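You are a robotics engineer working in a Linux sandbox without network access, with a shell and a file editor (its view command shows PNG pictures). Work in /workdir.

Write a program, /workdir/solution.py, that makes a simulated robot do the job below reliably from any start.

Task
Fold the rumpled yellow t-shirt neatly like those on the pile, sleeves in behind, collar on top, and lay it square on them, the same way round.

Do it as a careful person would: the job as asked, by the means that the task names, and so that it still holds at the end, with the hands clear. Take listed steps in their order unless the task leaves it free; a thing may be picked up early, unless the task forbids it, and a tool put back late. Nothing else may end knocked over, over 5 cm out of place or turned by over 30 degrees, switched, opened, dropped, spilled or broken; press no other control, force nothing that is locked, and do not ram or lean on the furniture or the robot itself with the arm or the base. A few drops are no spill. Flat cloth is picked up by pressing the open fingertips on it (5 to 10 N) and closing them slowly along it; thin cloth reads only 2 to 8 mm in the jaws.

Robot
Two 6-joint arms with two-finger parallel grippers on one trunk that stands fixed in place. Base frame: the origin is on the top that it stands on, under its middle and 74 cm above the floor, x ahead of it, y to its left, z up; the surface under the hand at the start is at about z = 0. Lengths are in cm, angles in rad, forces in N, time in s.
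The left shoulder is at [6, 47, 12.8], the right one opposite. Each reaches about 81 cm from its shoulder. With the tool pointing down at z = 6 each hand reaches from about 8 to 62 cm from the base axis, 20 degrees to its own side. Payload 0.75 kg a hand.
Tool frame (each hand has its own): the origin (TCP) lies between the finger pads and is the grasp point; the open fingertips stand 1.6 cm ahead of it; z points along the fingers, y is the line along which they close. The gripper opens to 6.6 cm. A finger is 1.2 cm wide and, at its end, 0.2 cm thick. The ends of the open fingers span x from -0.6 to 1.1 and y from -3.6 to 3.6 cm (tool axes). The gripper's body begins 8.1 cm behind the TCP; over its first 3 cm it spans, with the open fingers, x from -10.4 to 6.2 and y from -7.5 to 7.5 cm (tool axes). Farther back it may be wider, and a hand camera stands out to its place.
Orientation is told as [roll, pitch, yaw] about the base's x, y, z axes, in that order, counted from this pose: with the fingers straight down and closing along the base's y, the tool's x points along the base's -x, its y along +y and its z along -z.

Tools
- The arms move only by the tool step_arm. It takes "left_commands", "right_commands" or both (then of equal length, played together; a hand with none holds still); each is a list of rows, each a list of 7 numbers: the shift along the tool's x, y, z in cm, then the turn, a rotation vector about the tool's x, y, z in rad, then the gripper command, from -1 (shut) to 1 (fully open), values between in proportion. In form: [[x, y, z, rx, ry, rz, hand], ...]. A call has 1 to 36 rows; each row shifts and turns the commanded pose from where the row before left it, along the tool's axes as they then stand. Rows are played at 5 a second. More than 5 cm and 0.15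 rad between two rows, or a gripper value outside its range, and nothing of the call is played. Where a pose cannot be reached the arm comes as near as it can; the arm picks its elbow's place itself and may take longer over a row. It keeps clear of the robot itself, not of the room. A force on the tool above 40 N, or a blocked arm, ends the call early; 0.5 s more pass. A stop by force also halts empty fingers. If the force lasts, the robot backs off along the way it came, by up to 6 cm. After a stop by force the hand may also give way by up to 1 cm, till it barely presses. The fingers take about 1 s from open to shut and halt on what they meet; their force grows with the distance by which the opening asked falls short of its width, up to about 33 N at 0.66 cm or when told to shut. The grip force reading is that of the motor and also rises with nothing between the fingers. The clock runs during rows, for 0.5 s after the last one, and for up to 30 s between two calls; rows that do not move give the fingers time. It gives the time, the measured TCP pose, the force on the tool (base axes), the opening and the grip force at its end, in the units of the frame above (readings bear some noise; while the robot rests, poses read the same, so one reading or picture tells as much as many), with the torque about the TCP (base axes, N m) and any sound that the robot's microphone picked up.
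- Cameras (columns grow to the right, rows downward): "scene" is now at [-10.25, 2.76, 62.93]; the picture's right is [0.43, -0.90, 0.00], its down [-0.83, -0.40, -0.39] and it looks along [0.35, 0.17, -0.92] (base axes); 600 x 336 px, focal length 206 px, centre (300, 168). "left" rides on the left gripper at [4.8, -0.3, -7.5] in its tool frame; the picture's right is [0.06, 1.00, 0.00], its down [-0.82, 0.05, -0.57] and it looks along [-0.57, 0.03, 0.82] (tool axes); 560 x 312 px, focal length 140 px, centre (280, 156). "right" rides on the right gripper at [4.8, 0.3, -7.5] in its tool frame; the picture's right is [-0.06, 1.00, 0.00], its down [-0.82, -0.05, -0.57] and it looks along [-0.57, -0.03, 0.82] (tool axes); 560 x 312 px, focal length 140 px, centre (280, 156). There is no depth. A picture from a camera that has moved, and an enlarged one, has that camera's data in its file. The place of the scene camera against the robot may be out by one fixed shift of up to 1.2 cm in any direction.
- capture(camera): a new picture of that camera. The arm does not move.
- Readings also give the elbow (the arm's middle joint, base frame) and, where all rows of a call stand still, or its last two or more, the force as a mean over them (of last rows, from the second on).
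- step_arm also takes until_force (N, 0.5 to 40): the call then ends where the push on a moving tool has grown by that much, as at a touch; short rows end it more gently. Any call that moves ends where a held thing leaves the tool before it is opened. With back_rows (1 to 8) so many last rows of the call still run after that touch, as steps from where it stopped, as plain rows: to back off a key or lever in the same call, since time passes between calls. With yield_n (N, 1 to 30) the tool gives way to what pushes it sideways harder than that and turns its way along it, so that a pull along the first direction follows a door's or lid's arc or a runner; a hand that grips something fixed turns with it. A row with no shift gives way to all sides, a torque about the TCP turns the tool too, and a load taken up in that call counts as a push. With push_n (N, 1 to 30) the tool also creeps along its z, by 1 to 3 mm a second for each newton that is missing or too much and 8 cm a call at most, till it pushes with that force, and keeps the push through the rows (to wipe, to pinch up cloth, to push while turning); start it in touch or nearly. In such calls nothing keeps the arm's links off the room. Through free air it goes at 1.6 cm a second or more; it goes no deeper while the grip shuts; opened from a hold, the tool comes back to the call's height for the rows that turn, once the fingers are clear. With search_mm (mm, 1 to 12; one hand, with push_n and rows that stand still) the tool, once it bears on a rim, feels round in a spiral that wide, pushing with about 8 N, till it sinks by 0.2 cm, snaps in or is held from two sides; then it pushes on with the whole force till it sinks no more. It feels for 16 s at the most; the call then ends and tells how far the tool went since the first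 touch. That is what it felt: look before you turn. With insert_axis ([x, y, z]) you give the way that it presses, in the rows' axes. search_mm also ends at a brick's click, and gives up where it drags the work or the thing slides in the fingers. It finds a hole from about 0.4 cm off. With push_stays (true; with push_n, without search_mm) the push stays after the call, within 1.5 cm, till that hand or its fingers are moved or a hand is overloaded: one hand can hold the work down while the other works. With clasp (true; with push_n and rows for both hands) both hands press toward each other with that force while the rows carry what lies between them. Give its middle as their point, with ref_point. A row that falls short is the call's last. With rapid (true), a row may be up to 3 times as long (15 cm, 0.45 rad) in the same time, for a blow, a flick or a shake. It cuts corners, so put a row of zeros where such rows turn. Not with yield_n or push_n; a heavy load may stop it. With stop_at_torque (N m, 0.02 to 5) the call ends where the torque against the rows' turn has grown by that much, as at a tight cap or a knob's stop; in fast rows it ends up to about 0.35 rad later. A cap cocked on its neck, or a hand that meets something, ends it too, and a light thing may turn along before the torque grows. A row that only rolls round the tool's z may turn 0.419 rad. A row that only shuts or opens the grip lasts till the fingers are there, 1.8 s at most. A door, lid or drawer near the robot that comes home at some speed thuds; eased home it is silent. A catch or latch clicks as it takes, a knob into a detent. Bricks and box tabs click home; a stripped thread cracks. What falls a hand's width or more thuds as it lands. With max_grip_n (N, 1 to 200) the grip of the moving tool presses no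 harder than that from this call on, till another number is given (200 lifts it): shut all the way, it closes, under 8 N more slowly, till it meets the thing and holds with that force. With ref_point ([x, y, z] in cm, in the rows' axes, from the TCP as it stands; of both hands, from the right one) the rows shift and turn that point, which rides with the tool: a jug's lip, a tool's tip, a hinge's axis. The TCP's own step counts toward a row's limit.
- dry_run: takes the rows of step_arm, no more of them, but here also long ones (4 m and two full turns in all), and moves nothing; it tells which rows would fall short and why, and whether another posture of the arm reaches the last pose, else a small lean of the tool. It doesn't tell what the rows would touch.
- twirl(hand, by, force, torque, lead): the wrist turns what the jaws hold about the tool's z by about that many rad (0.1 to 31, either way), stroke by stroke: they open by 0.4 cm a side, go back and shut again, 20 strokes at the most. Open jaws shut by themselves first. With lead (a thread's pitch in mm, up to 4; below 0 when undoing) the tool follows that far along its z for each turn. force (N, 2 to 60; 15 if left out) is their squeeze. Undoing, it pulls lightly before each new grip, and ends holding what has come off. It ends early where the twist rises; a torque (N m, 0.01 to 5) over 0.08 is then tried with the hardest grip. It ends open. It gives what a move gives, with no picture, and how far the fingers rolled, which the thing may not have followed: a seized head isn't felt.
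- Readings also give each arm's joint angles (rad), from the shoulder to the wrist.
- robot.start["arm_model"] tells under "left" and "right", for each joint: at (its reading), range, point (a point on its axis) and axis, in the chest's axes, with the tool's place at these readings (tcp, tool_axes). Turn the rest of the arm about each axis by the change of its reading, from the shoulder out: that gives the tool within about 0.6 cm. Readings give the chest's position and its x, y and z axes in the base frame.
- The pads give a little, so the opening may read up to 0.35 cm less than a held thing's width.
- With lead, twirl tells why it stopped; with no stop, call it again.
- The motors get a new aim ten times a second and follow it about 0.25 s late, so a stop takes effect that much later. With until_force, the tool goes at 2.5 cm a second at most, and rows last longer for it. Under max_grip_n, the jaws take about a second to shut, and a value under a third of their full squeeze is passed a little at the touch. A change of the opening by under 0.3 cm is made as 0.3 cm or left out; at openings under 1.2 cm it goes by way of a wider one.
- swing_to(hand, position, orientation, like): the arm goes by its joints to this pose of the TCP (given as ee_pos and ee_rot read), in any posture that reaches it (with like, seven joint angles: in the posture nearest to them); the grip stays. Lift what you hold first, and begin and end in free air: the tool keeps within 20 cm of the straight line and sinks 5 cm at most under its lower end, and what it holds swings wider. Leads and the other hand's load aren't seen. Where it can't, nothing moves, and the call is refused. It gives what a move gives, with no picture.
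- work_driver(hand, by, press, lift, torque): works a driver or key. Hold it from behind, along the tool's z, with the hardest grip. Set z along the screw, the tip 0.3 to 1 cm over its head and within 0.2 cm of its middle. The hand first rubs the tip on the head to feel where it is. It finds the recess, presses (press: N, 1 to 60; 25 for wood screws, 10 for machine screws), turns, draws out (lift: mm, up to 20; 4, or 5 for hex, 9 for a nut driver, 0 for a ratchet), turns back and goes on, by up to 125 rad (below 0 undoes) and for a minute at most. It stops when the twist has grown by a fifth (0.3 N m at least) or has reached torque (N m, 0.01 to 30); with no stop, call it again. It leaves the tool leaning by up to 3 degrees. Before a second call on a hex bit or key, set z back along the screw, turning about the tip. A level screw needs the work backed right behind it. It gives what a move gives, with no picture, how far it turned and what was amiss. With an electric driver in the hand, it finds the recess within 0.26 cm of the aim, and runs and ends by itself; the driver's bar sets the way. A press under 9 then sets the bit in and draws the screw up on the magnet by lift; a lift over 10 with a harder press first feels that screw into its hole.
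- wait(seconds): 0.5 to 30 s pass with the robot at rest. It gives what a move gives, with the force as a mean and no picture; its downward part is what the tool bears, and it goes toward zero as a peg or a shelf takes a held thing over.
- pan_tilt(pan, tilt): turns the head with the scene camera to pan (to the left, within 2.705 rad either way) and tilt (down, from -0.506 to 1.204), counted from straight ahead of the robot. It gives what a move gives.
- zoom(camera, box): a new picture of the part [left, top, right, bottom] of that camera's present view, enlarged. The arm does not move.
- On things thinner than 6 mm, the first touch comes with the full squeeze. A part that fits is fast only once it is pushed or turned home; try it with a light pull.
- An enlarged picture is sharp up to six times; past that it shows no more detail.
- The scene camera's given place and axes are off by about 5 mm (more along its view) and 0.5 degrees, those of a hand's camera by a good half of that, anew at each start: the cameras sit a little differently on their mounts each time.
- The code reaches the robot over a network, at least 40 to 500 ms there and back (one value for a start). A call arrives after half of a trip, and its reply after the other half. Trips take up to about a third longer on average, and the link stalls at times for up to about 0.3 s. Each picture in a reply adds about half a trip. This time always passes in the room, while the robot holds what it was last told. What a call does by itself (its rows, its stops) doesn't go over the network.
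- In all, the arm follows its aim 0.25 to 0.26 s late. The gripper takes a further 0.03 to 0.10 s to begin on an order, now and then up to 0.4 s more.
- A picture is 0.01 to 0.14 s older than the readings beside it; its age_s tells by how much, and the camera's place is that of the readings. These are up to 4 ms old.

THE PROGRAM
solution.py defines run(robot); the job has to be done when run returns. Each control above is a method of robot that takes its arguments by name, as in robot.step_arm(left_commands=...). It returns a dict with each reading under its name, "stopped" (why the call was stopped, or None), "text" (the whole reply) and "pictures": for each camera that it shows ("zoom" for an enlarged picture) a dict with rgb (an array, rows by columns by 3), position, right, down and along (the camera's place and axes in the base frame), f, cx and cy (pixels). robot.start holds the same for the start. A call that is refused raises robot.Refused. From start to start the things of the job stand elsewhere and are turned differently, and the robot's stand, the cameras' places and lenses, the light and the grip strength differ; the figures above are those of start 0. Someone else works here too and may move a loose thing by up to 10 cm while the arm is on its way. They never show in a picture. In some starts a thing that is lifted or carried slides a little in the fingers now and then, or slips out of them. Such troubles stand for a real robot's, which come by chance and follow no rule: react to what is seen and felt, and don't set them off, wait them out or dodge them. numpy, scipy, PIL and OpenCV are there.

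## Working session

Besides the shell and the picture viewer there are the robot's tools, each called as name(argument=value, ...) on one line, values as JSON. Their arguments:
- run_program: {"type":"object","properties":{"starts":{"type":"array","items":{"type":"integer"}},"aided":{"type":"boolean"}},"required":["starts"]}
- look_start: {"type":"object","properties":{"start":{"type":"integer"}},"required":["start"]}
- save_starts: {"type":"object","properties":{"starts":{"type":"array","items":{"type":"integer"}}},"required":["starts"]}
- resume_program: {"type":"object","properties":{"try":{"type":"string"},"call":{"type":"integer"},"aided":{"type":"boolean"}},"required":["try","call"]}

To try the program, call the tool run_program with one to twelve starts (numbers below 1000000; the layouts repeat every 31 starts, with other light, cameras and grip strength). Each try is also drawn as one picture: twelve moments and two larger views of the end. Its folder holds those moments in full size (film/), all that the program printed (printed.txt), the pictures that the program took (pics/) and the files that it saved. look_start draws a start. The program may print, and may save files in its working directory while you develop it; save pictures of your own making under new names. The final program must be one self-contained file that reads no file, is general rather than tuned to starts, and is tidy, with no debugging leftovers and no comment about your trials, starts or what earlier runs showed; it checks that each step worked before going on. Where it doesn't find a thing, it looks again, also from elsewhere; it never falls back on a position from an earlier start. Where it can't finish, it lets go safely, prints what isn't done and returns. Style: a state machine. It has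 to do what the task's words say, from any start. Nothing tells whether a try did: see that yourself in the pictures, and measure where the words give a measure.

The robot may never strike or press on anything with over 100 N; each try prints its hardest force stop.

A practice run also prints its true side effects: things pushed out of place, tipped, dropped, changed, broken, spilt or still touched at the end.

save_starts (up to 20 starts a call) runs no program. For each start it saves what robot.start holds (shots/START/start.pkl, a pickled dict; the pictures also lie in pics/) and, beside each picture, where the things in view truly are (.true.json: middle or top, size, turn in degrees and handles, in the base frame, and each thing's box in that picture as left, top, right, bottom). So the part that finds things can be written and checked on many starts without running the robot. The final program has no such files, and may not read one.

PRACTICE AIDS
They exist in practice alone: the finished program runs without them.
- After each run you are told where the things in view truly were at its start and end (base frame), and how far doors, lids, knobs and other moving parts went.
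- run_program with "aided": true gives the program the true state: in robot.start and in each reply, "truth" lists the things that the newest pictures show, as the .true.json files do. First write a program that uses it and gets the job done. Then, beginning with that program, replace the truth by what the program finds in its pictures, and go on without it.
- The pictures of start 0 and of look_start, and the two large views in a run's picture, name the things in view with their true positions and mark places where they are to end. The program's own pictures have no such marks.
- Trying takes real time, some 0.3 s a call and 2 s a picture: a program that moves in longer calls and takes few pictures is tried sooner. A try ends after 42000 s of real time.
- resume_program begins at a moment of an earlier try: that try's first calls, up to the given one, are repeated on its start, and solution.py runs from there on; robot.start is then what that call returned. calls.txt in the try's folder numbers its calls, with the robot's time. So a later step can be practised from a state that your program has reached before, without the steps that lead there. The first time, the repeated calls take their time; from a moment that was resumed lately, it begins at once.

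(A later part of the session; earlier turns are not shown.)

```bash
cd /workdir; ls; ls src dev old runs | head -100; wc -l src/*
```

```text
dev
old
pics
runs
shots
solution.py
src
start0
view
dev:
__pycache__
allfake.sh
brief.py
build.py
corr.pkl
devsol.py
draw.py
ed.py
exp7.py
exp8.py
exp9.py
fake.py
fits007.pkl
fk.py
layer.py
layouts.py
lib.py
looks.py
mkset.py
mont.py
piles.py
puppet.py
rect.py
set007.pkl
set010.pkl
sheet.py
sol.py
spy.py
t_cal.py
t_collar.py
t_edge.py
t_fit.py
t_floor.py
t_show.py
t_tab.py
tipcal.py
variants.py

old:
sol013.py
sol017.py
sol_010.py
src013
src015
src016
src017
src019
src020
src025
src026
src_010
src_011
src_012a

runs:
003_start0
004_start12
005_start12
005_start13
005_start14
005_start16
006_start0
006_start1
006_start10
006_start13
006_start18
006_start19
006_start2
006_start23
006_start25
006_start28
006_start30
006_start5
007_start12
007_start13
007_start14
007_start16
007_start17
007_start19
007_start2
007_start25
007_start30
007_start43
007_start44
007_start5
008_start12
009_start16
010_start0
010_start11
010_start14
010_start15
010_start2
010_start21
010_start24
010_start25
010_start28
010_start4
010_start5
010_start9
   167 src/a_geometry.py
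   129 src/b_motion.py
   116 src/c_vision.py
   135 src/d_pattern.py
   275 src/e_room.py
   204 src/f_plan.py
   196 src/g_hands.py
   216 src/h_survey.py
   536 src/i_job.py
  1974 total
```

```bash
cd /workdir; cp -r src old/src027 2>/dev/null; cat src/a_geometry.py src/b_motion.py
```

```text
import contextlib
import enum
import functools
import itertools
import math

import cv2
import numpy as np
from scipy.optimize import least_squares
from scipy.spatial.transform import Rotation

SIDES = ("left", "right")
OTHER = {"left": "right", "right": "left"}
SIGN = {"left": 1.0, "right": -1.0}
UP = np.array([0.0, 0.0, 1.0])
QUARTER = math.pi / 2

# The robot (cm, rad).
SHOULDER = {side: np.array([6.0, 47.0 * SIGN[side], 12.8]) for side in SIDES}
UPPER_ARM, FOREARM, HAND = 30.6, 30.0, 21.6
WRIST_REACH, WRIST_BEND, STOOP = 59.0, 2.08, 1.2
TOOL_DOWN = np.diag([-1.0, 1.0, -1.0])
FULL_OPENING = 6.6
FINGERTIP = np.array([0.25, 0.0, 1.6])
GRIPPER_HULL = np.array(
    [[6.2, 0, -7], [2.5, 7.5, -8.1], [2.5, -7.5, -8.1], [-2.5, 7.5, -8.1], [-2.5, -7.5, -8.1],
     [2.5, 0, -8.1], [2, 4, -4], [2, -4, -4], [-10.4, 2.5, -8.1], [-10.4, -2.5, -8.1],
     [-13, 0, -12], [4, 0, -14], [4, 4, -20], [4, -4, -20]]) - FINGERTIP
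POST_FOOT, POST_TOP = np.array([1.0, 0.0, 0.0]), np.array([-16.0, 0.0, 52.0])
HEAD, HEAD_RADIUS = np.array([-14.0, 0.0, 61.0]), 9.0
POST_RADIUS, POST_FOOT_RADIUS, ARM_FOOT_RADIUS = 2.5, 5.0, 10.7


class Setback(Exception):
    """A step did not work; the job looks again and goes on from what it sees."""


class OutOfReach(Setback):
    """The hands cannot do a step where the shirt lies."""


# ---------------------------------------------------------------- geometry

def unit(vector):
    vector = np.asarray(vector, float)
    return vector / (np.linalg.norm(vector, axis=-1, keepdims=True) + 1e-9)


def heading(vector):
    return math.atan2(vector[1], vector[0])


def direction(angle):
    return np.stack([np.cos(angle), np.sin(angle)], -1)


def wrapped(angle, period=2 * math.pi):
    return (angle + period / 2) % period - period / 2


def at_height(xy, z):
    xy = np.asarray(xy, float)[..., :2]
    return np.concatenate([xy, np.broadcast_to(z, xy.shape[:-1])[..., None]], -1)


def turn(rotation_vector):
    return Rotation.from_rotvec(rotation_vector).as_matrix()


def turn_between(start, end):
    """The rotation vector, in the axes of start, that leads from start to end."""
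    return Rotation.from_matrix(start.T @ end).as_rotvec()


def tool_axes(yaw, tilt):
    """The tool leaning by tilt towards yaw, its fingers closing level and across yaw."""
    yaw, tilt = np.broadcast_arrays(yaw, tilt)
    ahead, sine, cosine = at_height(direction(yaw), 0.0), np.sin(tilt)[..., None], np.cos(tilt)[..., None]
    return np.stack([-cosine * ahead - sine * UP, np.cross(UP, ahead), sine * ahead - cosine * UP], -1)


def lean_of(axes):
    """The level rotation vector by which a tool leans away from straight down."""
    return unit(np.cross(-UP, axes[:, 2])) * math.acos(np.clip(-axes[2, 2], -1, 1))


def yaw_of(axes):
    """The yaw that a tool has when it is stood upright."""
    return heading(-(turn(-lean_of(axes)) @ axes)[:, 0])


def bearing(side, point):
    return heading(np.asarray(point)[:2] - SHOULDER[side][:2])


def outward(side, point, tilt):
    """The pose at point with the tool leaning straight away from the arm's shoulder."""
    return np.asarray(point, float), tool_axes(bearing(side, point), tilt)


def give(side, point):
    """By how many cm a hand's aim has to sink for each newton that it is to press at this point."""
    return (np.linalg.norm((point - SHOULDER[side])[:2]) / 28) ** 1.8 / 28


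def arm_posture(side, point, axes):
    """Shoulder-to-wrist distance, upper arm's stoop, wrist's bend and forearm's direction for poses."""
    wrist = point - HAND * axes[..., 2] - SHOULDER[side]
    span = np.linalg.norm(wrist, axis=-1)
    inner = np.arccos(np.clip((span ** 2 + FOREARM ** 2 - UPPER_ARM ** 2) / (2 * span * FOREARM), -1, 1))
    slope = np.arctan2(np.hypot(wrist[..., 0], wrist[..., 1]), wrist[..., 2])
    forearm = at_height(unit(wrist[..., :2]) * np.sin(slope + inner)[..., None], np.cos(slope + inner))
    return span, slope - inner, np.arccos(np.clip((forearm * axes[..., 2]).sum(-1), -1, 1)), forearm


def within_reach(side, point, axes):
    """The nearest pose that the arm holds without stretching out or overbending its wrist."""
    for _ in range(400):
        span, stoop, bend, _ = arm_posture(side, point, axes)
        if span <= WRIST_REACH and stoop <= STOOP and bend <= WRIST_BEND:
            break
        away = unit(point - SHOULDER[side])
        if axes[:, 2] @ away > 0.9:
            point = point - 0.1 * away
        else:
            axes = turn(0.01 * unit(np.cross(axes[:, 2], away))) @ axes
    return point, axes


def post_distance(points):
    """The distance of points from the head and the post that carries it."""
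    along = POST_TOP - POST_FOOT
    share = np.clip((points - POST_FOOT) @ along / (along @ along), 0, 1)
    return np.minimum(np.linalg.norm(points - POST_FOOT - share[..., None] * along, axis=-1) - POST_RADIUS,
                      np.linalg.norm(points - HEAD, axis=-1) - HEAD_RADIUS)


def excess(values):
    """The squares of what lies above zero."""
    return np.maximum(values, 0) ** 2


def box_distance(local, half_size):
    """Signed distance of points from a rectangle about the origin."""
    beyond = np.abs(local) - half_size
    return np.linalg.norm(np.maximum(beyond, 0), axis=-1) + np.minimum(beyond.max(-1), 0)


class Frame:
    """Axes on the table: v runs towards a shirt's collar and u to the right of that."""

    def __init__(self, origin, angle):
        self.origin = np.asarray(origin, float)
        self.angle = float(angle)
        self.v = direction(self.angle)
        self.u = np.array([self.v[1], -self.v[0]])

    def world(self, local):
        local = np.asarray(local, float)
        return self.origin + local[..., :1] * self.u + local[..., 1:] * self.v

    def local(self, points):
        offset = np.asarray(points, float)[..., :2] - self.origin
        return np.stack([offset @ self.u, offset @ self.v], -1)

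    def moved(self, local=(0.0, 0.0), twist=0.0):
        return Frame(self.world(local), self.angle + twist)


# ---------------------------------------------------------------- motion

class Arms:
    """Moves both hands through poses, each the fingertips' place and the tool's axes in the base frame.

    Rows are queued, and flush() plays them in short calls.
    """

    ROW_SHIFT, ROW_TURN = 4.5, 0.14
    ROWS_PER_CALL, ROWS_WITH_CLOTH = 16, 9
    LARGEST_LAG, FRICTION = 5.5, 3.0

    def __init__(self, robot):
        self.robot = robot
        self.reading = robot.start
        self.rows = []
        self.aim = {side: self.pose(side) for side in SIDES}
        self.opening = {side: self.width(side) for side in SIDES}

    def pose(self, side):
        axes = Rotation.from_euler("xyz", self.reading[side + "_ee_rot"]).as_matrix() @ TOOL_DOWN
        return np.array(self.reading[side + "_ee_pos"], float) + axes @ FINGERTIP, axes

    def place(self, side):
        return self.pose(side)[0]

    def lag(self, side):
        """How far the soft joints have left a hand from its aim."""
        return self.place(side) - self.aim[side][0]

    def width(self, side):
        return float(self.reading[side + "_grip_width"])

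    def push(self, side):
        """How hard a hand that has just come down presses on what is under it."""
        return self.reading[side + "_ft_force"][2] - self.FRICTION

    def holds_cloth(self, side):
        return self.opening[side] == 0 and 0.04 < self.width(side) < 2.5

    def resync(self):
        """Starts afresh from where the hands are measured to be."""
        self.rows = []
        self.reading = self.robot.wait(seconds=0.5)
        self.aim = {side: self.pose(side) for side in SIDES}
        self.opening = {side: 0.0 if self.width(side) < 1.2 else self.width(side) for side in SIDES}

    def step(self, poses=None, openings=None):
        """Queues one row."""
        row = {}
        for side in SIDES:
            (point, axes), opening = self.aim[side], self.opening[side]
            self.aim[side] = next_point, next_axes = (poses or {}).get(side, (point, axes))
            self.opening[side] = (openings or {}).get(side, opening)
            shift = next_point - point - (next_axes - axes) @ FINGERTIP
            grip = min(2 * self.opening[side] / FULL_OPENING - 1, 1)
            command = [float(value) for value in (*(axes.T @ shift), *turn_between(axes, next_axes), grip)]
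            row[side] = command, next_point, side in (poses or {}) or side in (openings or {})
        self.rows.append(row)

    def pause(self, sides, rows):
        for _ in range(rows):
            self.step({side: self.aim[side] for side in sides})

    def work_fingers(self, openings, rows, shifts=None):
        """Queues an even change of the openings; a slight roll keeps the rows from waiting for the fingers."""
        starts = {side: (*self.aim[side], self.opening[side]) for side in openings}
        for row in range(1, rows + 1):
            roll, share = turn((0, 0, 0.004 * (row % 2))), row / rows
            self.step({side: (point + share * shifts[side] if shifts else point, axes @ roll)
                       for side, (point, axes, _) in starts.items()},
                      {side: (1 - share) * opening + share * openings[side] for side, (_, _, opening) in starts.items()})

    def flush(self):
        while self.rows:
            most = self.ROWS_WITH_CLOTH if any(0.04 < self.width(side) < 2.5 for side in SIDES) else self.ROWS_PER_CALL
            size = math.ceil(len(self.rows) / math.ceil(len(self.rows) / most))
            part, self.rows = self.rows[:size], self.rows[size:]
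            sides = [side for side in SIDES if any(row[side][2] for row in part)]
            self.reading = self.robot.step_arm(**{side + "_commands": [row[side][0] for row in part] for side in sides})
            if self.reading["stopped"]:
                raise Setback("a move was stopped: " + str(self.reading["stopped"]))
            if "out of reach" in self.reading["text"] or any(
                    np.linalg.norm(self.place(side) - part[-1][side][1]) > self.LARGEST_LAG for side in sides):
                raise Setback("a hand fell short of its pose")

    def queue(self, ways, speed=ROW_SHIFT, openings=None):
        """Queues the hands' lists of (point, axes or None) to be gone through together, at speed cm a row."""
        here = {side: self.aim[side] for side in ways}
        fine = []
        for index in range(max(map(len, ways.values()))):
            goal = {}
            for side, way in ways.items():
                point, axes = way[min(index, len(way) - 1)]
                goal[side] = np.asarray(point, float), here[side][1] if axes is None else axes
            count = 1 + int(8 * self._rows_needed(here, goal, speed))
            fine += [{side: within_reach(side, *pose) for side, pose in poses.items()}
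                     for poses in self._between(here, goal, count)]
            here = goal
        for poses, following in zip(fine, fine[1:] + [None]):
            if following is None or self._rows_needed(self.aim, following, speed) > 1:
                count = 1 + int(self._rows_needed(self.aim, poses, self.ROW_SHIFT))
                for row in self._between(self.aim, poses, count):
                    self.step(row, openings)

    def move(self, ways, speed=ROW_SHIFT, openings=None):
        self.queue(ways, speed, openings)
        self.flush()

    @staticmethod
    def _between(starts, ends, count):
        lines = {side: (*starts[side], point - starts[side][0], turn_between(starts[side][1], axes))
                 for side, (point, axes) in ends.items()}
        return [{side: (point + share * shift, axes @ turn(share * twist))
                 for side, (point, axes, shift, twist) in lines.items()} for share in np.arange(1, count + 1) / count]

    def _rows_needed(self, starts, ends, speed):
        return max(max(np.linalg.norm(point - starts[side][0]) / speed,
                       np.linalg.norm(turn_between(starts[side][1], axes)) / self.ROW_TURN)
                   for side, (point, axes) in ends.items())

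    def swing(self, side, point, axes):
        """Goes to a pose by the joints, which frees a stuck arm and makes its aim exact again."""
        angles = Rotation.from_matrix(axes @ TOOL_DOWN).as_euler("xyz")
        self.reading = self.robot.swing_to(hand=side, position=(point - axes @ FINGERTIP).tolist(),
                                           orientation=angles.tolist(), like=[0.0, -0.3, 0.0, 1.7, 0.0, 1.7, 0.0])
        self.aim[side] = (point, axes) if np.linalg.norm(self.place(side) - point) < 3 else self.pose(side)
```

```bash
cd /workdir; cat src/c_vision.py src/d_pattern.py
```

```text
# ---------------------------------------------------------------- pictures

class View:
    """One picture with its camera, put right by a shift and a small turn of the camera."""

    def __init__(self, picture, correction=np.zeros(6)):
        self.rgb = np.asarray(picture["rgb"])
        self.position = np.asarray(picture["position"], float) + correction[:3]
        self.axes = np.array([picture[key] for key in ("right", "down", "along")], float).T @ turn(correction[3:])
        self.f = float(picture["f"])
        self.centre = np.array([picture["cx"], picture["cy"]], float)

    def pixel(self, points):
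        local = (np.asarray(points, float) - self.position) @ self.axes
        return self.centre + self.f * local[..., :2] / np.maximum(local[..., 2:], 1e-3)

    def ray(self, pixels):
        return unit(at_height((np.asarray(pixels, float) - self.centre) / self.f, 1.0) @ self.axes.T)

    def on_plane(self, pixels, point, normal):
        rays = self.ray(pixels)
        return self.position + rays * (((point - self.position) @ normal) / (rays @ normal))[..., None]

    def sample(self, image, points):
        """The values of an image of this view at a 2-D array of points in the room."""
        where = np.clip(self.pixel(points) - 0.5, -1e4, 1e4).astype(np.float32)
        return cv2.remap(image, where[..., 0], where[..., 1], cv2.INTER_LINEAR)

    def covered_by(self, corners):
        """The pixels inside the convex hull of some points in the room."""
        mask = np.zeros(self.rgb.shape[:2], np.uint8)
        if ((corners - self.position) @ self.axes[:, 2]).min() > 1:
            cv2.fillConvexPoly(mask, cv2.convexHull(np.round(self.pixel(corners) - 0.5).astype(np.int32)), 1)
        return mask > 0


class Grid:
    """A raster over a rectangle of a plane; rows run along the first coordinate."""

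    def __init__(self, low, high, per_cm):
        self.low, self.per_cm = np.asarray(low, float), per_cm
        self.shape = tuple(np.ceil((np.asarray(high) - self.low) * per_cm).astype(int))

    def points(self, cells=None):
        if cells is None:
            cells = np.stack(np.indices(self.shape), -1)
        return self.low + cells / self.per_cm

    def cells(self, points):
        return (np.asarray(points, float)[..., :2] - self.low) * self.per_cm

    def filled(self, polygon):
        mask = np.zeros(self.shape, np.uint8)
        cv2.fillPoly(mask, [np.round(16 * self.cells(polygon)[:, ::-1]).astype(np.int32)], 1, shift=4)
        return mask > 0


class Region:
    """A patch of a plane, with its outline and the signed distance from it (negative inside)."""

    def __init__(self, grid, mask):
        self.grid, self.mask = grid, mask
        inside = mask.astype(np.uint8)
        outer = cv2.distanceTransform(1 - inside, cv2.DIST_L2, cv2.DIST_MASK_PRECISE)
        inner = cv2.distanceTransform(inside, cv2.DIST_L2, cv2.DIST_MASK_PRECISE)
        self.field = cv2.GaussianBlur(np.where(mask, 0.5 - inner, outer - 0.5) / grid.per_cm, (0, 0), 0.8)
        contour = max(cv2.findContours(inside, cv2.RETR_EXTERNAL, cv2.CHAIN_APPROX_NONE)[0], key=len)
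        self.outline = resampled(grid.points(contour[:, 0, ::-1]), 0.25)
        self.area = mask.sum() / grid.per_cm ** 2
        self.centre = grid.points(np.argwhere(mask).mean(0))

    def distance(self, points):
        cells = self.grid.cells(points)
        held = np.clip(cells, 0, np.array(self.grid.shape) - 1.001)
        whole = held.astype(int)
        i, j = whole[..., 0], whole[..., 1]
        a, b = held[..., 0] - i, held[..., 1] - j
        field = self.field
        return ((field[i, j] * (1 - b) + field[i, j + 1] * b) * (1 - a)
                + (field[i + 1, j] * (1 - b) + field[i + 1, j + 1] * b) * a
                + np.abs(cells - held).sum(-1) / self.grid.per_cm)

    def nearest_edge(self, point):
        return self.outline[np.linalg.norm(self.outline - point, axis=1).argmin()]


def resampled(polygon, spacing):
    """Evenly spaced points round a closed polygon."""
    closed = np.vstack([polygon, polygon[:1]])
    along = np.concatenate([[0], np.cumsum(np.linalg.norm(np.diff(closed, axis=0), axis=1))])
    marks = np.linspace(0, along[-1], max(3, round(along[-1] / spacing)), endpoint=False)
    return np.stack([np.interp(marks, along, closed[:, k]) for k in (0, 1)], -1)


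def yellow(rgb):
    """The pixels of the cloth's colour, in light and in shade."""
    red, green, blue = cv2.split(cv2.GaussianBlur(rgb.astype(np.float32), (0, 0), 0.8))
    return ((np.minimum(red, 1.25 * green) - blue > 0.27 * red + 5) & (green < 1.13 * red) & (green > 0.48 * red))


def opened(mask, size):
    kernel = cv2.getStructuringElement(cv2.MORPH_ELLIPSE, (size, size))
    return cv2.morphologyEx(mask.astype(np.uint8), cv2.MORPH_OPEN, kernel) > 0


def widened(mask, size):
    return cv2.dilate(mask.astype(np.uint8), cv2.getStructuringElement(cv2.MORPH_ELLIPSE, (size, size))) > 0


def patches(mask, least=1):
    """The connected parts of a mask with their holes filled, the largest first."""
    contours = cv2.findContours(mask.astype(np.uint8), cv2.RETR_EXTERNAL, cv2.CHAIN_APPROX_NONE)[0]
    return [cv2.drawContours(np.zeros(mask.shape, np.uint8), [contour], -1, 1, cv2.FILLED) > 0
            for contour in sorted(contours, key=cv2.contourArea, reverse=True) if cv2.contourArea(contour) >= least]


# ---------------------------------------------------------------- the shirt's pattern

# The flat shirt (cm): u from its middle line, v from the middle of its neck.
LENGTH, HALF_WIDTH, PRINT_DEPTH = 43.2, 15.3, 14.4
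CREASE, HEM_CREASE = 8.7, 8.3
HALF_OUTLINE = np.array([(0, -0.2), (5.6, 0.8), (7, -0.2), (13.2, -2.9), (24.5, -10.2), (18.8, -18.7),
                         (HALF_WIDTH, -17.2), (HALF_WIDTH, -LENGTH)])
OUTLINE = np.vstack([HALF_OUTLINE, HALF_OUTLINE[:0:-1] * (-1, 1)])
HALF_TOP = np.array([(0, -0.3), (1, -0.23), (2, -0.11), (3, 0.1), (4, 0.39), (4.5, 0.64), (5, 0.98), (5.5, 0.93),
                     (6, 0.54), (6.5, 0.06), (7, -0.19), (8, -0.66), (9, -1.12), (10, -1.53), (14, -3.5)])
PRINT_RIMS = np.vstack([radius * direction(np.radians(np.arange(0, 360, 30))) + middle for radius, middle in
                        [(1.73, (0, 0))] + [(1.39, 4.02 * direction(petal * math.pi / 4)) for petal in range(8)]])


def tips_of(silhouette, depth=3.0):
    """The corners of a silhouette, as (index on its outline, inward direction, sharpness)."""
    outline = silhouette.outline
    step = round(depth / 0.25)
    before, after = np.roll(outline, step, 0) - outline, np.roll(outline, -step, 0) - outline
    inwards = unit(unit(before) + unit(after))
    sharpness = np.where(silhouette.distance(outline + 0.5 * (before + after)) < 0,
                         math.pi - np.arccos(np.clip((unit(before) * unit(after)).sum(1), -1, 1)), 0)
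    return [(k, inwards[k], float(sharpness[k])) for k in range(len(outline))
            if sharpness[k] > 0.5 and sharpness[k] >= np.roll(sharpness, step - k)[:2 * step + 1].max()]


def likely_hems(silhouette):
    """Straight edges between two corners that may be the hem: (doubt, frame, width), the best first."""
    outline, found = silhouette.outline, []
    corners = [index for index, _, sharpness in tips_of(silhouette) if sharpness > 0.6]
    for first, second in itertools.permutations(corners, 2):
        ring = np.roll(outline, -first, 0)
        last = (second - first) % len(outline)
        width = np.linalg.norm(ring[last] - ring[0])
        if not 23 < width < 36 or 0.25 * last > 1.3 * width:
            continue
        frame = Frame((ring[0] + ring[last]) / 2, heading(ring[last] - ring[0]) + QUARTER)
        if frame.local(silhouette.centre)[1] < 0:
            frame = Frame(frame.origin, frame.angle + math.pi)
        ring = frame.local(ring)
        doubt = ((width - 30.8) / 2.5) ** 2 + (np.abs(ring[:last, 1]).mean() / 0.9) ** 2
        doubt += excess((34 - ring[:, 1].max()) / 4) + excess((ring[:, 1].max() - 47) / 2)
        for corner, way in ((0, -1), (last, 1)):
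            flank = (ring[(corner + way * np.arange(12, 76)) % len(ring)] - ring[corner]) * (-np.sign(ring[corner, 0]), 1)
            slant = np.median(np.arctan2(flank[:, 0], flank[:, 1]))
            doubt += (slant / (0.21 if slant < 0 else 0.49)) ** 2 + np.abs(flank @ direction(-slant)).mean() ** 2
        found.append((float(doubt), frame, float(width)))
    return sorted(found, key=lambda entry: entry[0])


def likely_collars(silhouette, reach=10.0):
    """The stretches of the outline that look most like the collar: (error, frame at the neck), the best first."""
    half = HALF_TOP[HALF_TOP[:, 0] <= reach]
    top = np.vstack([half[:0:-1] * (-1, 1), half])
    before, after = np.roll(silhouette.outline, 21, 0), np.roll(silhouette.outline, -21, 0)
    ups = unit(after - before)[:, ::-1] * (-1, 1)
    ups *= np.sign(np.median(silhouette.distance(silhouette.outline + ups)))
    necks = (before + after) / 2 - 0.95 * ups
    laid = necks[:, None] + top[:, :1] * (ups[:, ::-1] * (1, -1))[:, None] + top[:, 1:] * ups[:, None]
    errors = (silhouette.distance(laid) ** 2).mean(1)
    shoulders = np.maximum(top[:, :1] * (1, -1) - 6, 0) / 4

    def residuals(values):
        bent = top * (1 + values[3] / 10, 1) + np.outer(shoulders @ values[4:], (0, 1))
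        return np.concatenate([silhouette.distance(Frame(values[:2], values[2] / 8).world(bent)), 0.75 * values[3:]])

    dips = [k for k in np.argsort(errors) if errors[k] <= np.roll(errors, 10 - k)[:21].min()]
    fits = [least_squares(residuals, [*necks[k], 8 * heading(ups[k]), 0, 0, 0], max_nfev=15) for k in dips[:5]]
    return [(math.sqrt(2 * fit.cost / len(top)), Frame(fit.x[:2], fit.x[2] / 8))
            for fit in sorted(fits, key=lambda fit: fit.cost)]


def farthest(points, axis, way, marks):
    """The indices of the points of an outline that lie farthest one way along an axis, at marks of the other axis."""
    aside = np.abs(points[:, 1 - axis] - np.reshape(marks, (-1, 1)))
    return (way * points[:, axis] - 200 * np.maximum(aside - 0.4, 0)).argmax(1)


class Edge:
    """The straight line nearest to one side of an outline between two marks, as far as that side is in plain view."""

    def __init__(self, points, plain, axis, way, low, high, usual):
        marks = np.linspace(low, high, 29)
        found = farthest(points, axis, way, marks)
        marks, values = marks[plain[found]], points[found[plain[found]], axis]
        self.seen = len(marks) > 3
        if not self.seen:
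            marks, values = np.zeros(1), np.array([usual])
        first, second = np.nonzero(marks[:, None] - marks > 4)
        self.slope = float(np.median((values[second] - values[first]) / (marks[second] - marks[first]))) if len(first) > 5 else 0.0
        self.offset = float(np.median(values - self.slope * marks))
        self.roughness = float(np.sqrt(np.mean((values - self.at(marks)) ** 2)))
        self.bulge = float(np.max(way * (values - self.at(marks))))

    def at(self, mark):
        return self.offset + self.slope * mark


class Trunk:
    """The hem and the sides of a shirt that lies face up; the sides named in folded are turned under.

    Its frame has its origin at the neck and runs along the shirt's middle line, as the open sides
    tell it, or else along the creases.
    """

    def __init__(self, outline, plain, neck, folded=()):
        frame, span = neck, {way: way * (3.0 if way in folded else 13.5) for way in (-1, 1)}
        for _ in range(4):
            self.frame, self.outline = frame, frame.local(outline)
            self.hem = Edge(self.outline, plain, 1, -1, span[-1], span[1], -LENGTH)
            self.length = -self.hem.offset
            self.sides = {way: Edge(self.outline, plain, 0, way, 3 - self.length, -4 if way in folded else 19 - self.length,
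                                    way * (CREASE if way in folded else HALF_WIDTH)) for way in (-1, 1)}
            level = 8 - self.length
            span.update({way: self.sides[way].at(level - 6) - 2 * way for way in folded})
            slopes = [(side.at(level) - way * HALF_WIDTH) / level
                      for way, side in self.sides.items() if side.seen and way not in folded]
            frame = frame.moved(twist=-math.atan(np.mean(slopes or [self.sides[way].slope for way in folded] or 0)))
        self.top = float(self.outline[:, 1].max())

    def top_at(self, u):
        return self.outline[farthest(self.outline, 1, 1, u)[0], 1]

    def edge_at(self, way, v):
        """The outermost point of one side within a finger's width of this level."""
        return np.array([way * (way * self.outline[farthest(self.outline, 0, way, v + np.linspace(-1, 1, 5)), 0]).max(), v])

    def reach(self, way, v):
        """How far out one side lies at this level."""
        return way * self.sides[way].at(v)

    def width(self, v):
        return self.reach(1, v) + self.reach(-1, v)
```

```bash
cd /workdir; cat src/e_room.py
```

```text
# ---------------------------------------------------------------- the camera, the pile and the table

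TABLE_GRID = Grid((-30, -70), (75, 70), 2)
CLOTH_HEIGHT = 0.5


def fingertip_pixel(view, backdrop, tip, axes):
    """Where the end of the shut fingers shows against the backdrop, or None."""
    expected = view.pixel(tip)
    along = unit(expected - view.pixel(tip - 4 * axes[:, 2]))
    per_cm = view.f / np.linalg.norm(tip - view.position)
    pixels = np.stack(np.indices(view.rgb.shape[:2])[::-1], -1) + 0.5
    before = backdrop.sample(backdrop.rgb, view.position + 50 * view.ray(pixels))
    ratio = ((cv2.GaussianBlur(view.rgb, (0, 0), 1.5) + 8.0) / (before + 8.0)).min(-1)
    ratio = np.clip(200 * ratio, 0, 200).astype(np.uint8)
    near = np.linalg.norm(pixels - expected, axis=-1) < 5 * per_cm
    if near.sum() < 100:
        return None
    limit = cv2.threshold(ratio[near], 0, 1, cv2.THRESH_OTSU)[0]
    fingers = patches(opened(near & (ratio <= limit), 5), per_cm ** 2)
    if not fingers:
        return None
    found = pixels[fingers[0]]
    reach = found @ along
    end = found[reach > reach.max() - 0.35 * per_cm].mean(0)
    end += along * (reach.max() - end @ along)
    return end if np.linalg.norm(end - expected) < 4 * per_cm else None


def camera_correction(sightings):
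    """The shift and turn of the scene camera that best explain (picture, point, pixel) sightings."""
    def residuals(correction):
        misses = []
        for picture, point, pixel in sightings:
            view = View(picture, correction)
            misses.append((view.pixel(point) - pixel) * np.linalg.norm(point - view.position) / view.f / 0.35)
        return np.concatenate(misses)

    spread = np.array([1.0, 1.0, 1.0, 0.012, 0.012, 0.012])
    best = least_squares(lambda x: np.concatenate([residuals(x * spread), x]), np.zeros(6),
                         loss="soft_l1", f_scale=1.5).x * spread
    return best, float(np.median(np.linalg.norm(residuals(best).reshape(-1, 2), axis=1)) * 0.35)


class Pile:
    """The stack of folded shirts; its frame lies in the middle of the top one."""

    HALF_SIZE = np.array([9.2, 11.2])
    PRINT = np.array([0.0, -4.8])
    HEIGHT = 6.2

    def __init__(self, frame):
        self.frame = frame

    def corners(self, margin=0.0, height=HEIGHT):
        ring = self.frame.world(np.array([(1, 1), (-1, 1), (-1, -1), (1, -1)]) * (self.HALF_SIZE + margin))
        return np.vstack([at_height(ring, height), at_height(ring, 0.0)])

    def distance(self, points):
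        return box_distance(self.frame.local(points), self.HALF_SIZE + 0.5)

    def shift_from(self, other):
        return float(np.linalg.norm(self.corners() - other.corners(), axis=1).max())


def top_of_pile(view):
    """The yellow patches at the pile's height that bear a print: (cloth, print) pairs of regions."""
    grid = Grid(TABLE_GRID.low, (75, 70), 5)
    cloth = view.sample(255 * yellow(view.rgb).astype(np.uint8), at_height(grid.points(), Pile.HEIGHT)) > 127
    colours = view.sample(view.rgb, at_height(grid.points(), Pile.HEIGHT))
    found = []
    for patch in patches(cloth, 200 * grid.per_cm ** 2):
        marks = opened(patch & ~cloth & (colours.max(-1) > 0.4 * np.median(colours[patch & cloth][:, 0])), 7)
        marks = patches(widened(marks, 9), 35 * grid.per_cm ** 2)
        if marks:
            found.append((Region(grid, patch), Region(grid, marks[0])))
    return sorted(found, key=lambda pair: -pair[1].area)


def fit_pile(view, cloth, mark):
    """Fits the top shirt's edges that face away from the camera, with the print off its middle."""
    along = np.linspace(-0.7, 0.7, 12)[:, None]
    outwards = np.repeat([(1, 0), (-1, 0), (0, -1), (0, 1)], len(along), axis=0)
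    rim = (outwards + np.tile(along, (4, 1)) * outwards[:, ::-1]) * (Pile.HALF_SIZE - (0.3, 0.4))

    def residuals(values):
        frame = Frame(values[:2], values[2] / 10)
        gaps = cloth.distance(frame.world(rim))
        hides_side = ((rim - frame.local(view.position)) * outwards).sum(-1) > 2
        gaps = np.where(hides_side, gaps, np.maximum(gaps, 0) + 0.1 * np.minimum(gaps, 0))
        return np.concatenate([gaps, np.tile(frame.local(mark.centre) - Pile.PRINT, 12)])

    starts = [np.array([*Frame(mark.centre, angle).world(-Pile.PRINT), 10 * angle])
              for angle in np.radians(np.arange(0, 360, 6))]
    start = min(starts, key=lambda values: np.minimum(np.abs(residuals(values)), 3).sum())
    best = least_squares(residuals, start, loss="cauchy", f_scale=0.6, diff_step=1e-3)
    return Pile(Frame(best.x[:2], wrapped(best.x[2] / 10))), float(np.abs(best.fun).mean())


class Table:
    """How far a point is from the table's edge and from the things that stand on it."""

    def __init__(self, view):
        floor = at_height(TABLE_GRID.points(), 0.0)
        cloth = widened(view.sample(255 * yellow(view.rgb).astype(np.uint8), floor) > 0, 9)
        tone = np.log(cv2.medianBlur(view.sample(view.rgb, floor), 5) + 6.0)
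        change = tone - np.median(tone[widened(cloth, 21) & ~cloth], axis=0)
        light = change.mean(-1)
        hue = np.linalg.norm(change - light[..., None], axis=-1)
        bare = patches(opened((np.abs(light + 0.2) < 0.8) & (hue < 0.12 - 0.1 * np.minimum(light, 0)), 5))[0]
        top = TABLE_GRID.filled(cv2.convexHull(TABLE_GRID.points()[bare].astype(np.float32))[:, 0])
        things = opened(top & ~bare & ~cloth, 9)
        things |= np.linalg.norm(floor, axis=-1) < POST_FOOT_RADIUS
        for shoulder in SHOULDER.values():
            things |= np.linalg.norm(floor[..., :2] - shoulder[:2], axis=-1) < ARM_FOOT_RADIUS
        self.top, self.things = Region(TABLE_GRID, top), Region(TABLE_GRID, things)


class Sight:
    """The shirt as one close-up shows it: its silhouette, where that is its own edge, its print and its ridges."""

    WHOLE_PRINT, STEEP_SHADE = 38.0, 0.15

    def __init__(self, view, silhouette, plain, height):
        self.view, self.silhouette, self.plain = view, silhouette, plain
        per_cm = silhouette.grid.per_cm
        points = silhouette.grid.points()
        colours = view.sample(view.rgb, at_height(points, height))
        lit = colours.max(-1) > 0.4 * np.median(colours[silhouette.mask][:, 0])
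        marks = opened((silhouette.field < -0.7) & ~yellow(colours) & lit, 7)
        groups = patches(widened(marks, 15))
        self.marks = marks & groups[0] if groups else marks
        self.print = points[self.marks]
        self.print_middle = None
        if len(self.print) > self.WHOLE_PRINT * per_cm ** 2:
            self.print_middle = np.array(cv2.minEnclosingCircle(self.print.astype(np.float32))[0])
        bare = ~widened(~yellow(colours), 9) & (silhouette.field < -1.0)
        light = np.log(colours[..., :2].sum(-1) + 10.0)
        shade = cv2.GaussianBlur(light * bare, (0, 0), 2.6) / (cv2.GaussianBlur(1.0 * bare, (0, 0), 2.6) + 1e-6)
        slopes = np.stack(np.gradient(shade), -1) * per_cm
        steep = bare & (np.linalg.norm(slopes, axis=-1) > self.STEEP_SHADE)
        self.ridges, self.slopes = points[steep], slopes[steep]

    def area_of(self, points, frame, middle, half_size):
        """The area that those of some points of the silhouette's grid cover which lie in a rectangle of a frame."""
        inside = box_distance(frame.local(points) - middle, half_size) < 0
        return float(inside.sum()) / self.silhouette.grid.per_cm ** 2

    def wrinkles(self, trunk):
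        """The area of the ridges across a trunk, short of its seams and rounded edges; those along it hang out."""
        left, right = (min(trunk.reach(way, -trunk.length / 2) - 2, 12) for way in (-1, 1))
        return self.area_of(self.ridges[np.abs(self.slopes @ trunk.frame.v) > self.STEEP_SHADE], trunk.frame,
                            ((right - left) / 2, -2 - trunk.length / 2), ((right + left) / 2, trunk.length / 2 - 5))

    def fit_print(self, angle):
        """The frame of a whole print that points about this way, and how far folds have warped its pattern."""
        marks = Region(self.silhouette.grid, self.marks)
        fit = least_squares(lambda values: marks.distance(Frame(values[:2], values[2] / 4).world(values[3] / 4 * PRINT_RIMS)),
                            [*self.print_middle, 4 * angle, 4.0])
        return Frame(fit.x[:2], fit.x[2] / 4), math.sqrt(np.mean(fit.fun ** 2))

    def collars(self, reach=10.0):
        """The likely collars whose outline is in plain view."""
        hidden = self.silhouette.outline[~self.plain]
        return [(error, frame) for error, frame in likely_collars(self.silhouette, reach)
                if (np.linalg.norm(hidden - frame.origin, axis=1) < 6).sum() < 12]

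    def collar_above_print(self, reach):
        """The frame of the collar that fits with the place of the print, or None."""
        if self.print_middle is None:
            return None
        for error, collar in likely_collars(self.silhouette, reach):
            if error < 0.36 and np.linalg.norm((collar.local(self.print_middle) + (0, PRINT_DEPTH)) / (4, 2.5)) < 1:
                return collar
        return None

    def neck(self, angle):
        """The frame at the neck of a folded shirt that points about this way, or None."""
        if self.print_middle is None:
            return None
        frame = Frame(self.print_middle, angle)
        outline = frame.local(self.silhouette.outline)
        frame = frame.moved((0, outline[farthest(outline, 1, 1, 0)[0], 1] + 0.3))
        collar = self.collar_above_print(8)
        if collar is not None and np.linalg.norm(collar.origin - frame.origin) < 3.5:
            return frame.moved(frame.local(collar.origin) * (0.6, 1))
        return frame

    def neck_opposite(self, hems):
        """The frame at the neck as told by the print and a hem that fits with its place, or None."""
        for doubt, hem, _ in hems if self.print_middle is not None else ():
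            if doubt < 6 and np.linalg.norm((hem.local(self.print_middle) - (0, LENGTH - PRINT_DEPTH)) / (3.5, 4)) < 1:
                return self.neck(hem.angle)
        return None

    def trunk(self, neck, folded=()):
        return Trunk(self.silhouette.outline, self.plain, neck, folded)


class Eyes:
    """The scene camera and what it has shown of the pile and the table."""

    PAN, TILT = 0.0, 1.2
    PILE_MARGIN = 1.2

    def __init__(self, robot):
        self.robot = robot
        self.correction, self.calibrated = np.zeros(6), False
        self.overview = self.pile = self.table = None

    def turn_head(self, pan=PAN, tilt=TILT):
        self.robot.pan_tilt(pan=pan, tilt=tilt)

    def capture(self):
        self.overview = View(self.robot.capture(camera="scene")["pictures"]["scene"], self.correction)
        return self.overview

    def enlarge(self, points, margin):
        """The raw picture of the part of the view that holds these points."""
        around = np.reshape(points, (-1, 1, 3)) + margin * np.array([(1, 1, 0), (1, -1, 0), (-1, 1, 0), (-1, -1, 0)])
        pixels = self.overview.pixel(around.reshape(-1, 3))
        size = np.array(self.overview.rgb.shape[1::-1])
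        low = np.clip(pixels.min(0), 0, size - 20)
        high = np.clip(pixels.max(0), low + 20, size)
        return self.robot.zoom(camera="scene", box=[*low.tolist(), *high.tolist()])["pictures"]["zoom"]

    def close_up(self, points, margin):
        return View(self.enlarge(points, margin), self.correction)

    def find_pile(self, tolerance=0.8):
        """Looks for the pile in the newest overview, near where it was; keeps the last sighting if it is covered."""
        found = [fit_pile(self.overview, *pair) for pair in top_of_pile(self.overview)]
        found = [(pile, error) for pile, error in found if self.pile is None or pile.shift_from(self.pile) < 18]
        pile, error = min(found, key=lambda entry: entry[1], default=(None, math.inf))
        if error < tolerance:
            self.pile = pile
        return error

    def shadow(self, corners, grid, height):
        """The part of a level plane that shows in line with the body between these corners."""
        corners = self.overview.on_plane(self.overview.pixel(corners), height * UP, UP)
        return Region(grid, grid.filled(cv2.convexHull(corners[:, :2].astype(np.float32))[:, 0]))

    def behind_pile(self, margin):
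        return self.shadow(self.pile.corners(margin), TABLE_GRID, CLOTH_HEIGHT)

    def _cloth(self, view, grid, height, beside_pile=True):
        mask = yellow(view.rgb) & ~(view.covered_by(self.pile.corners(self.PILE_MARGIN)) & beside_pile)
        mask = view.sample(255 * mask.astype(np.uint8), at_height(grid.points(), height)) > 127
        return patches(opened(mask, 3), 30 * grid.per_cm ** 2)

    def find_shirt(self, height=CLOTH_HEIGHT):
        """The shirt beside the pile, or None if the newest overview does not show it."""
        rough = self._cloth(self.overview, TABLE_GRID, height)
        if not rough:
            return None
        points = TABLE_GRID.points()[rough[0]]
        view = self.close_up(at_height(points[::7], 0.0), 4)
        grid = Grid(points.min(0) - 8, points.max(0) + 8, 6)
        fine = self._cloth(view, grid, height)
        if not fine:
            return None
        silhouette = Region(grid, fine[0])
        room = np.minimum(self.behind_pile(self.PILE_MARGIN).distance(silhouette.outline),
                          -self.table.top.distance(silhouette.outline))
        return Sight(view, silhouette, room > 0.6, height)

    def look_at_pile(self, height):
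        """The whole pile as it shows with a shirt on it whose top lies at this height, or None."""
        middle = self.pile.frame.origin
        view, grid = self.close_up(at_height(middle, height), 18), Grid(middle - 24, middle + 24, 6)
        cloth = self._cloth(view, grid, height, beside_pile=False)
        return Sight(view, Region(grid, cloth[0]), None, height) if cloth else None
```

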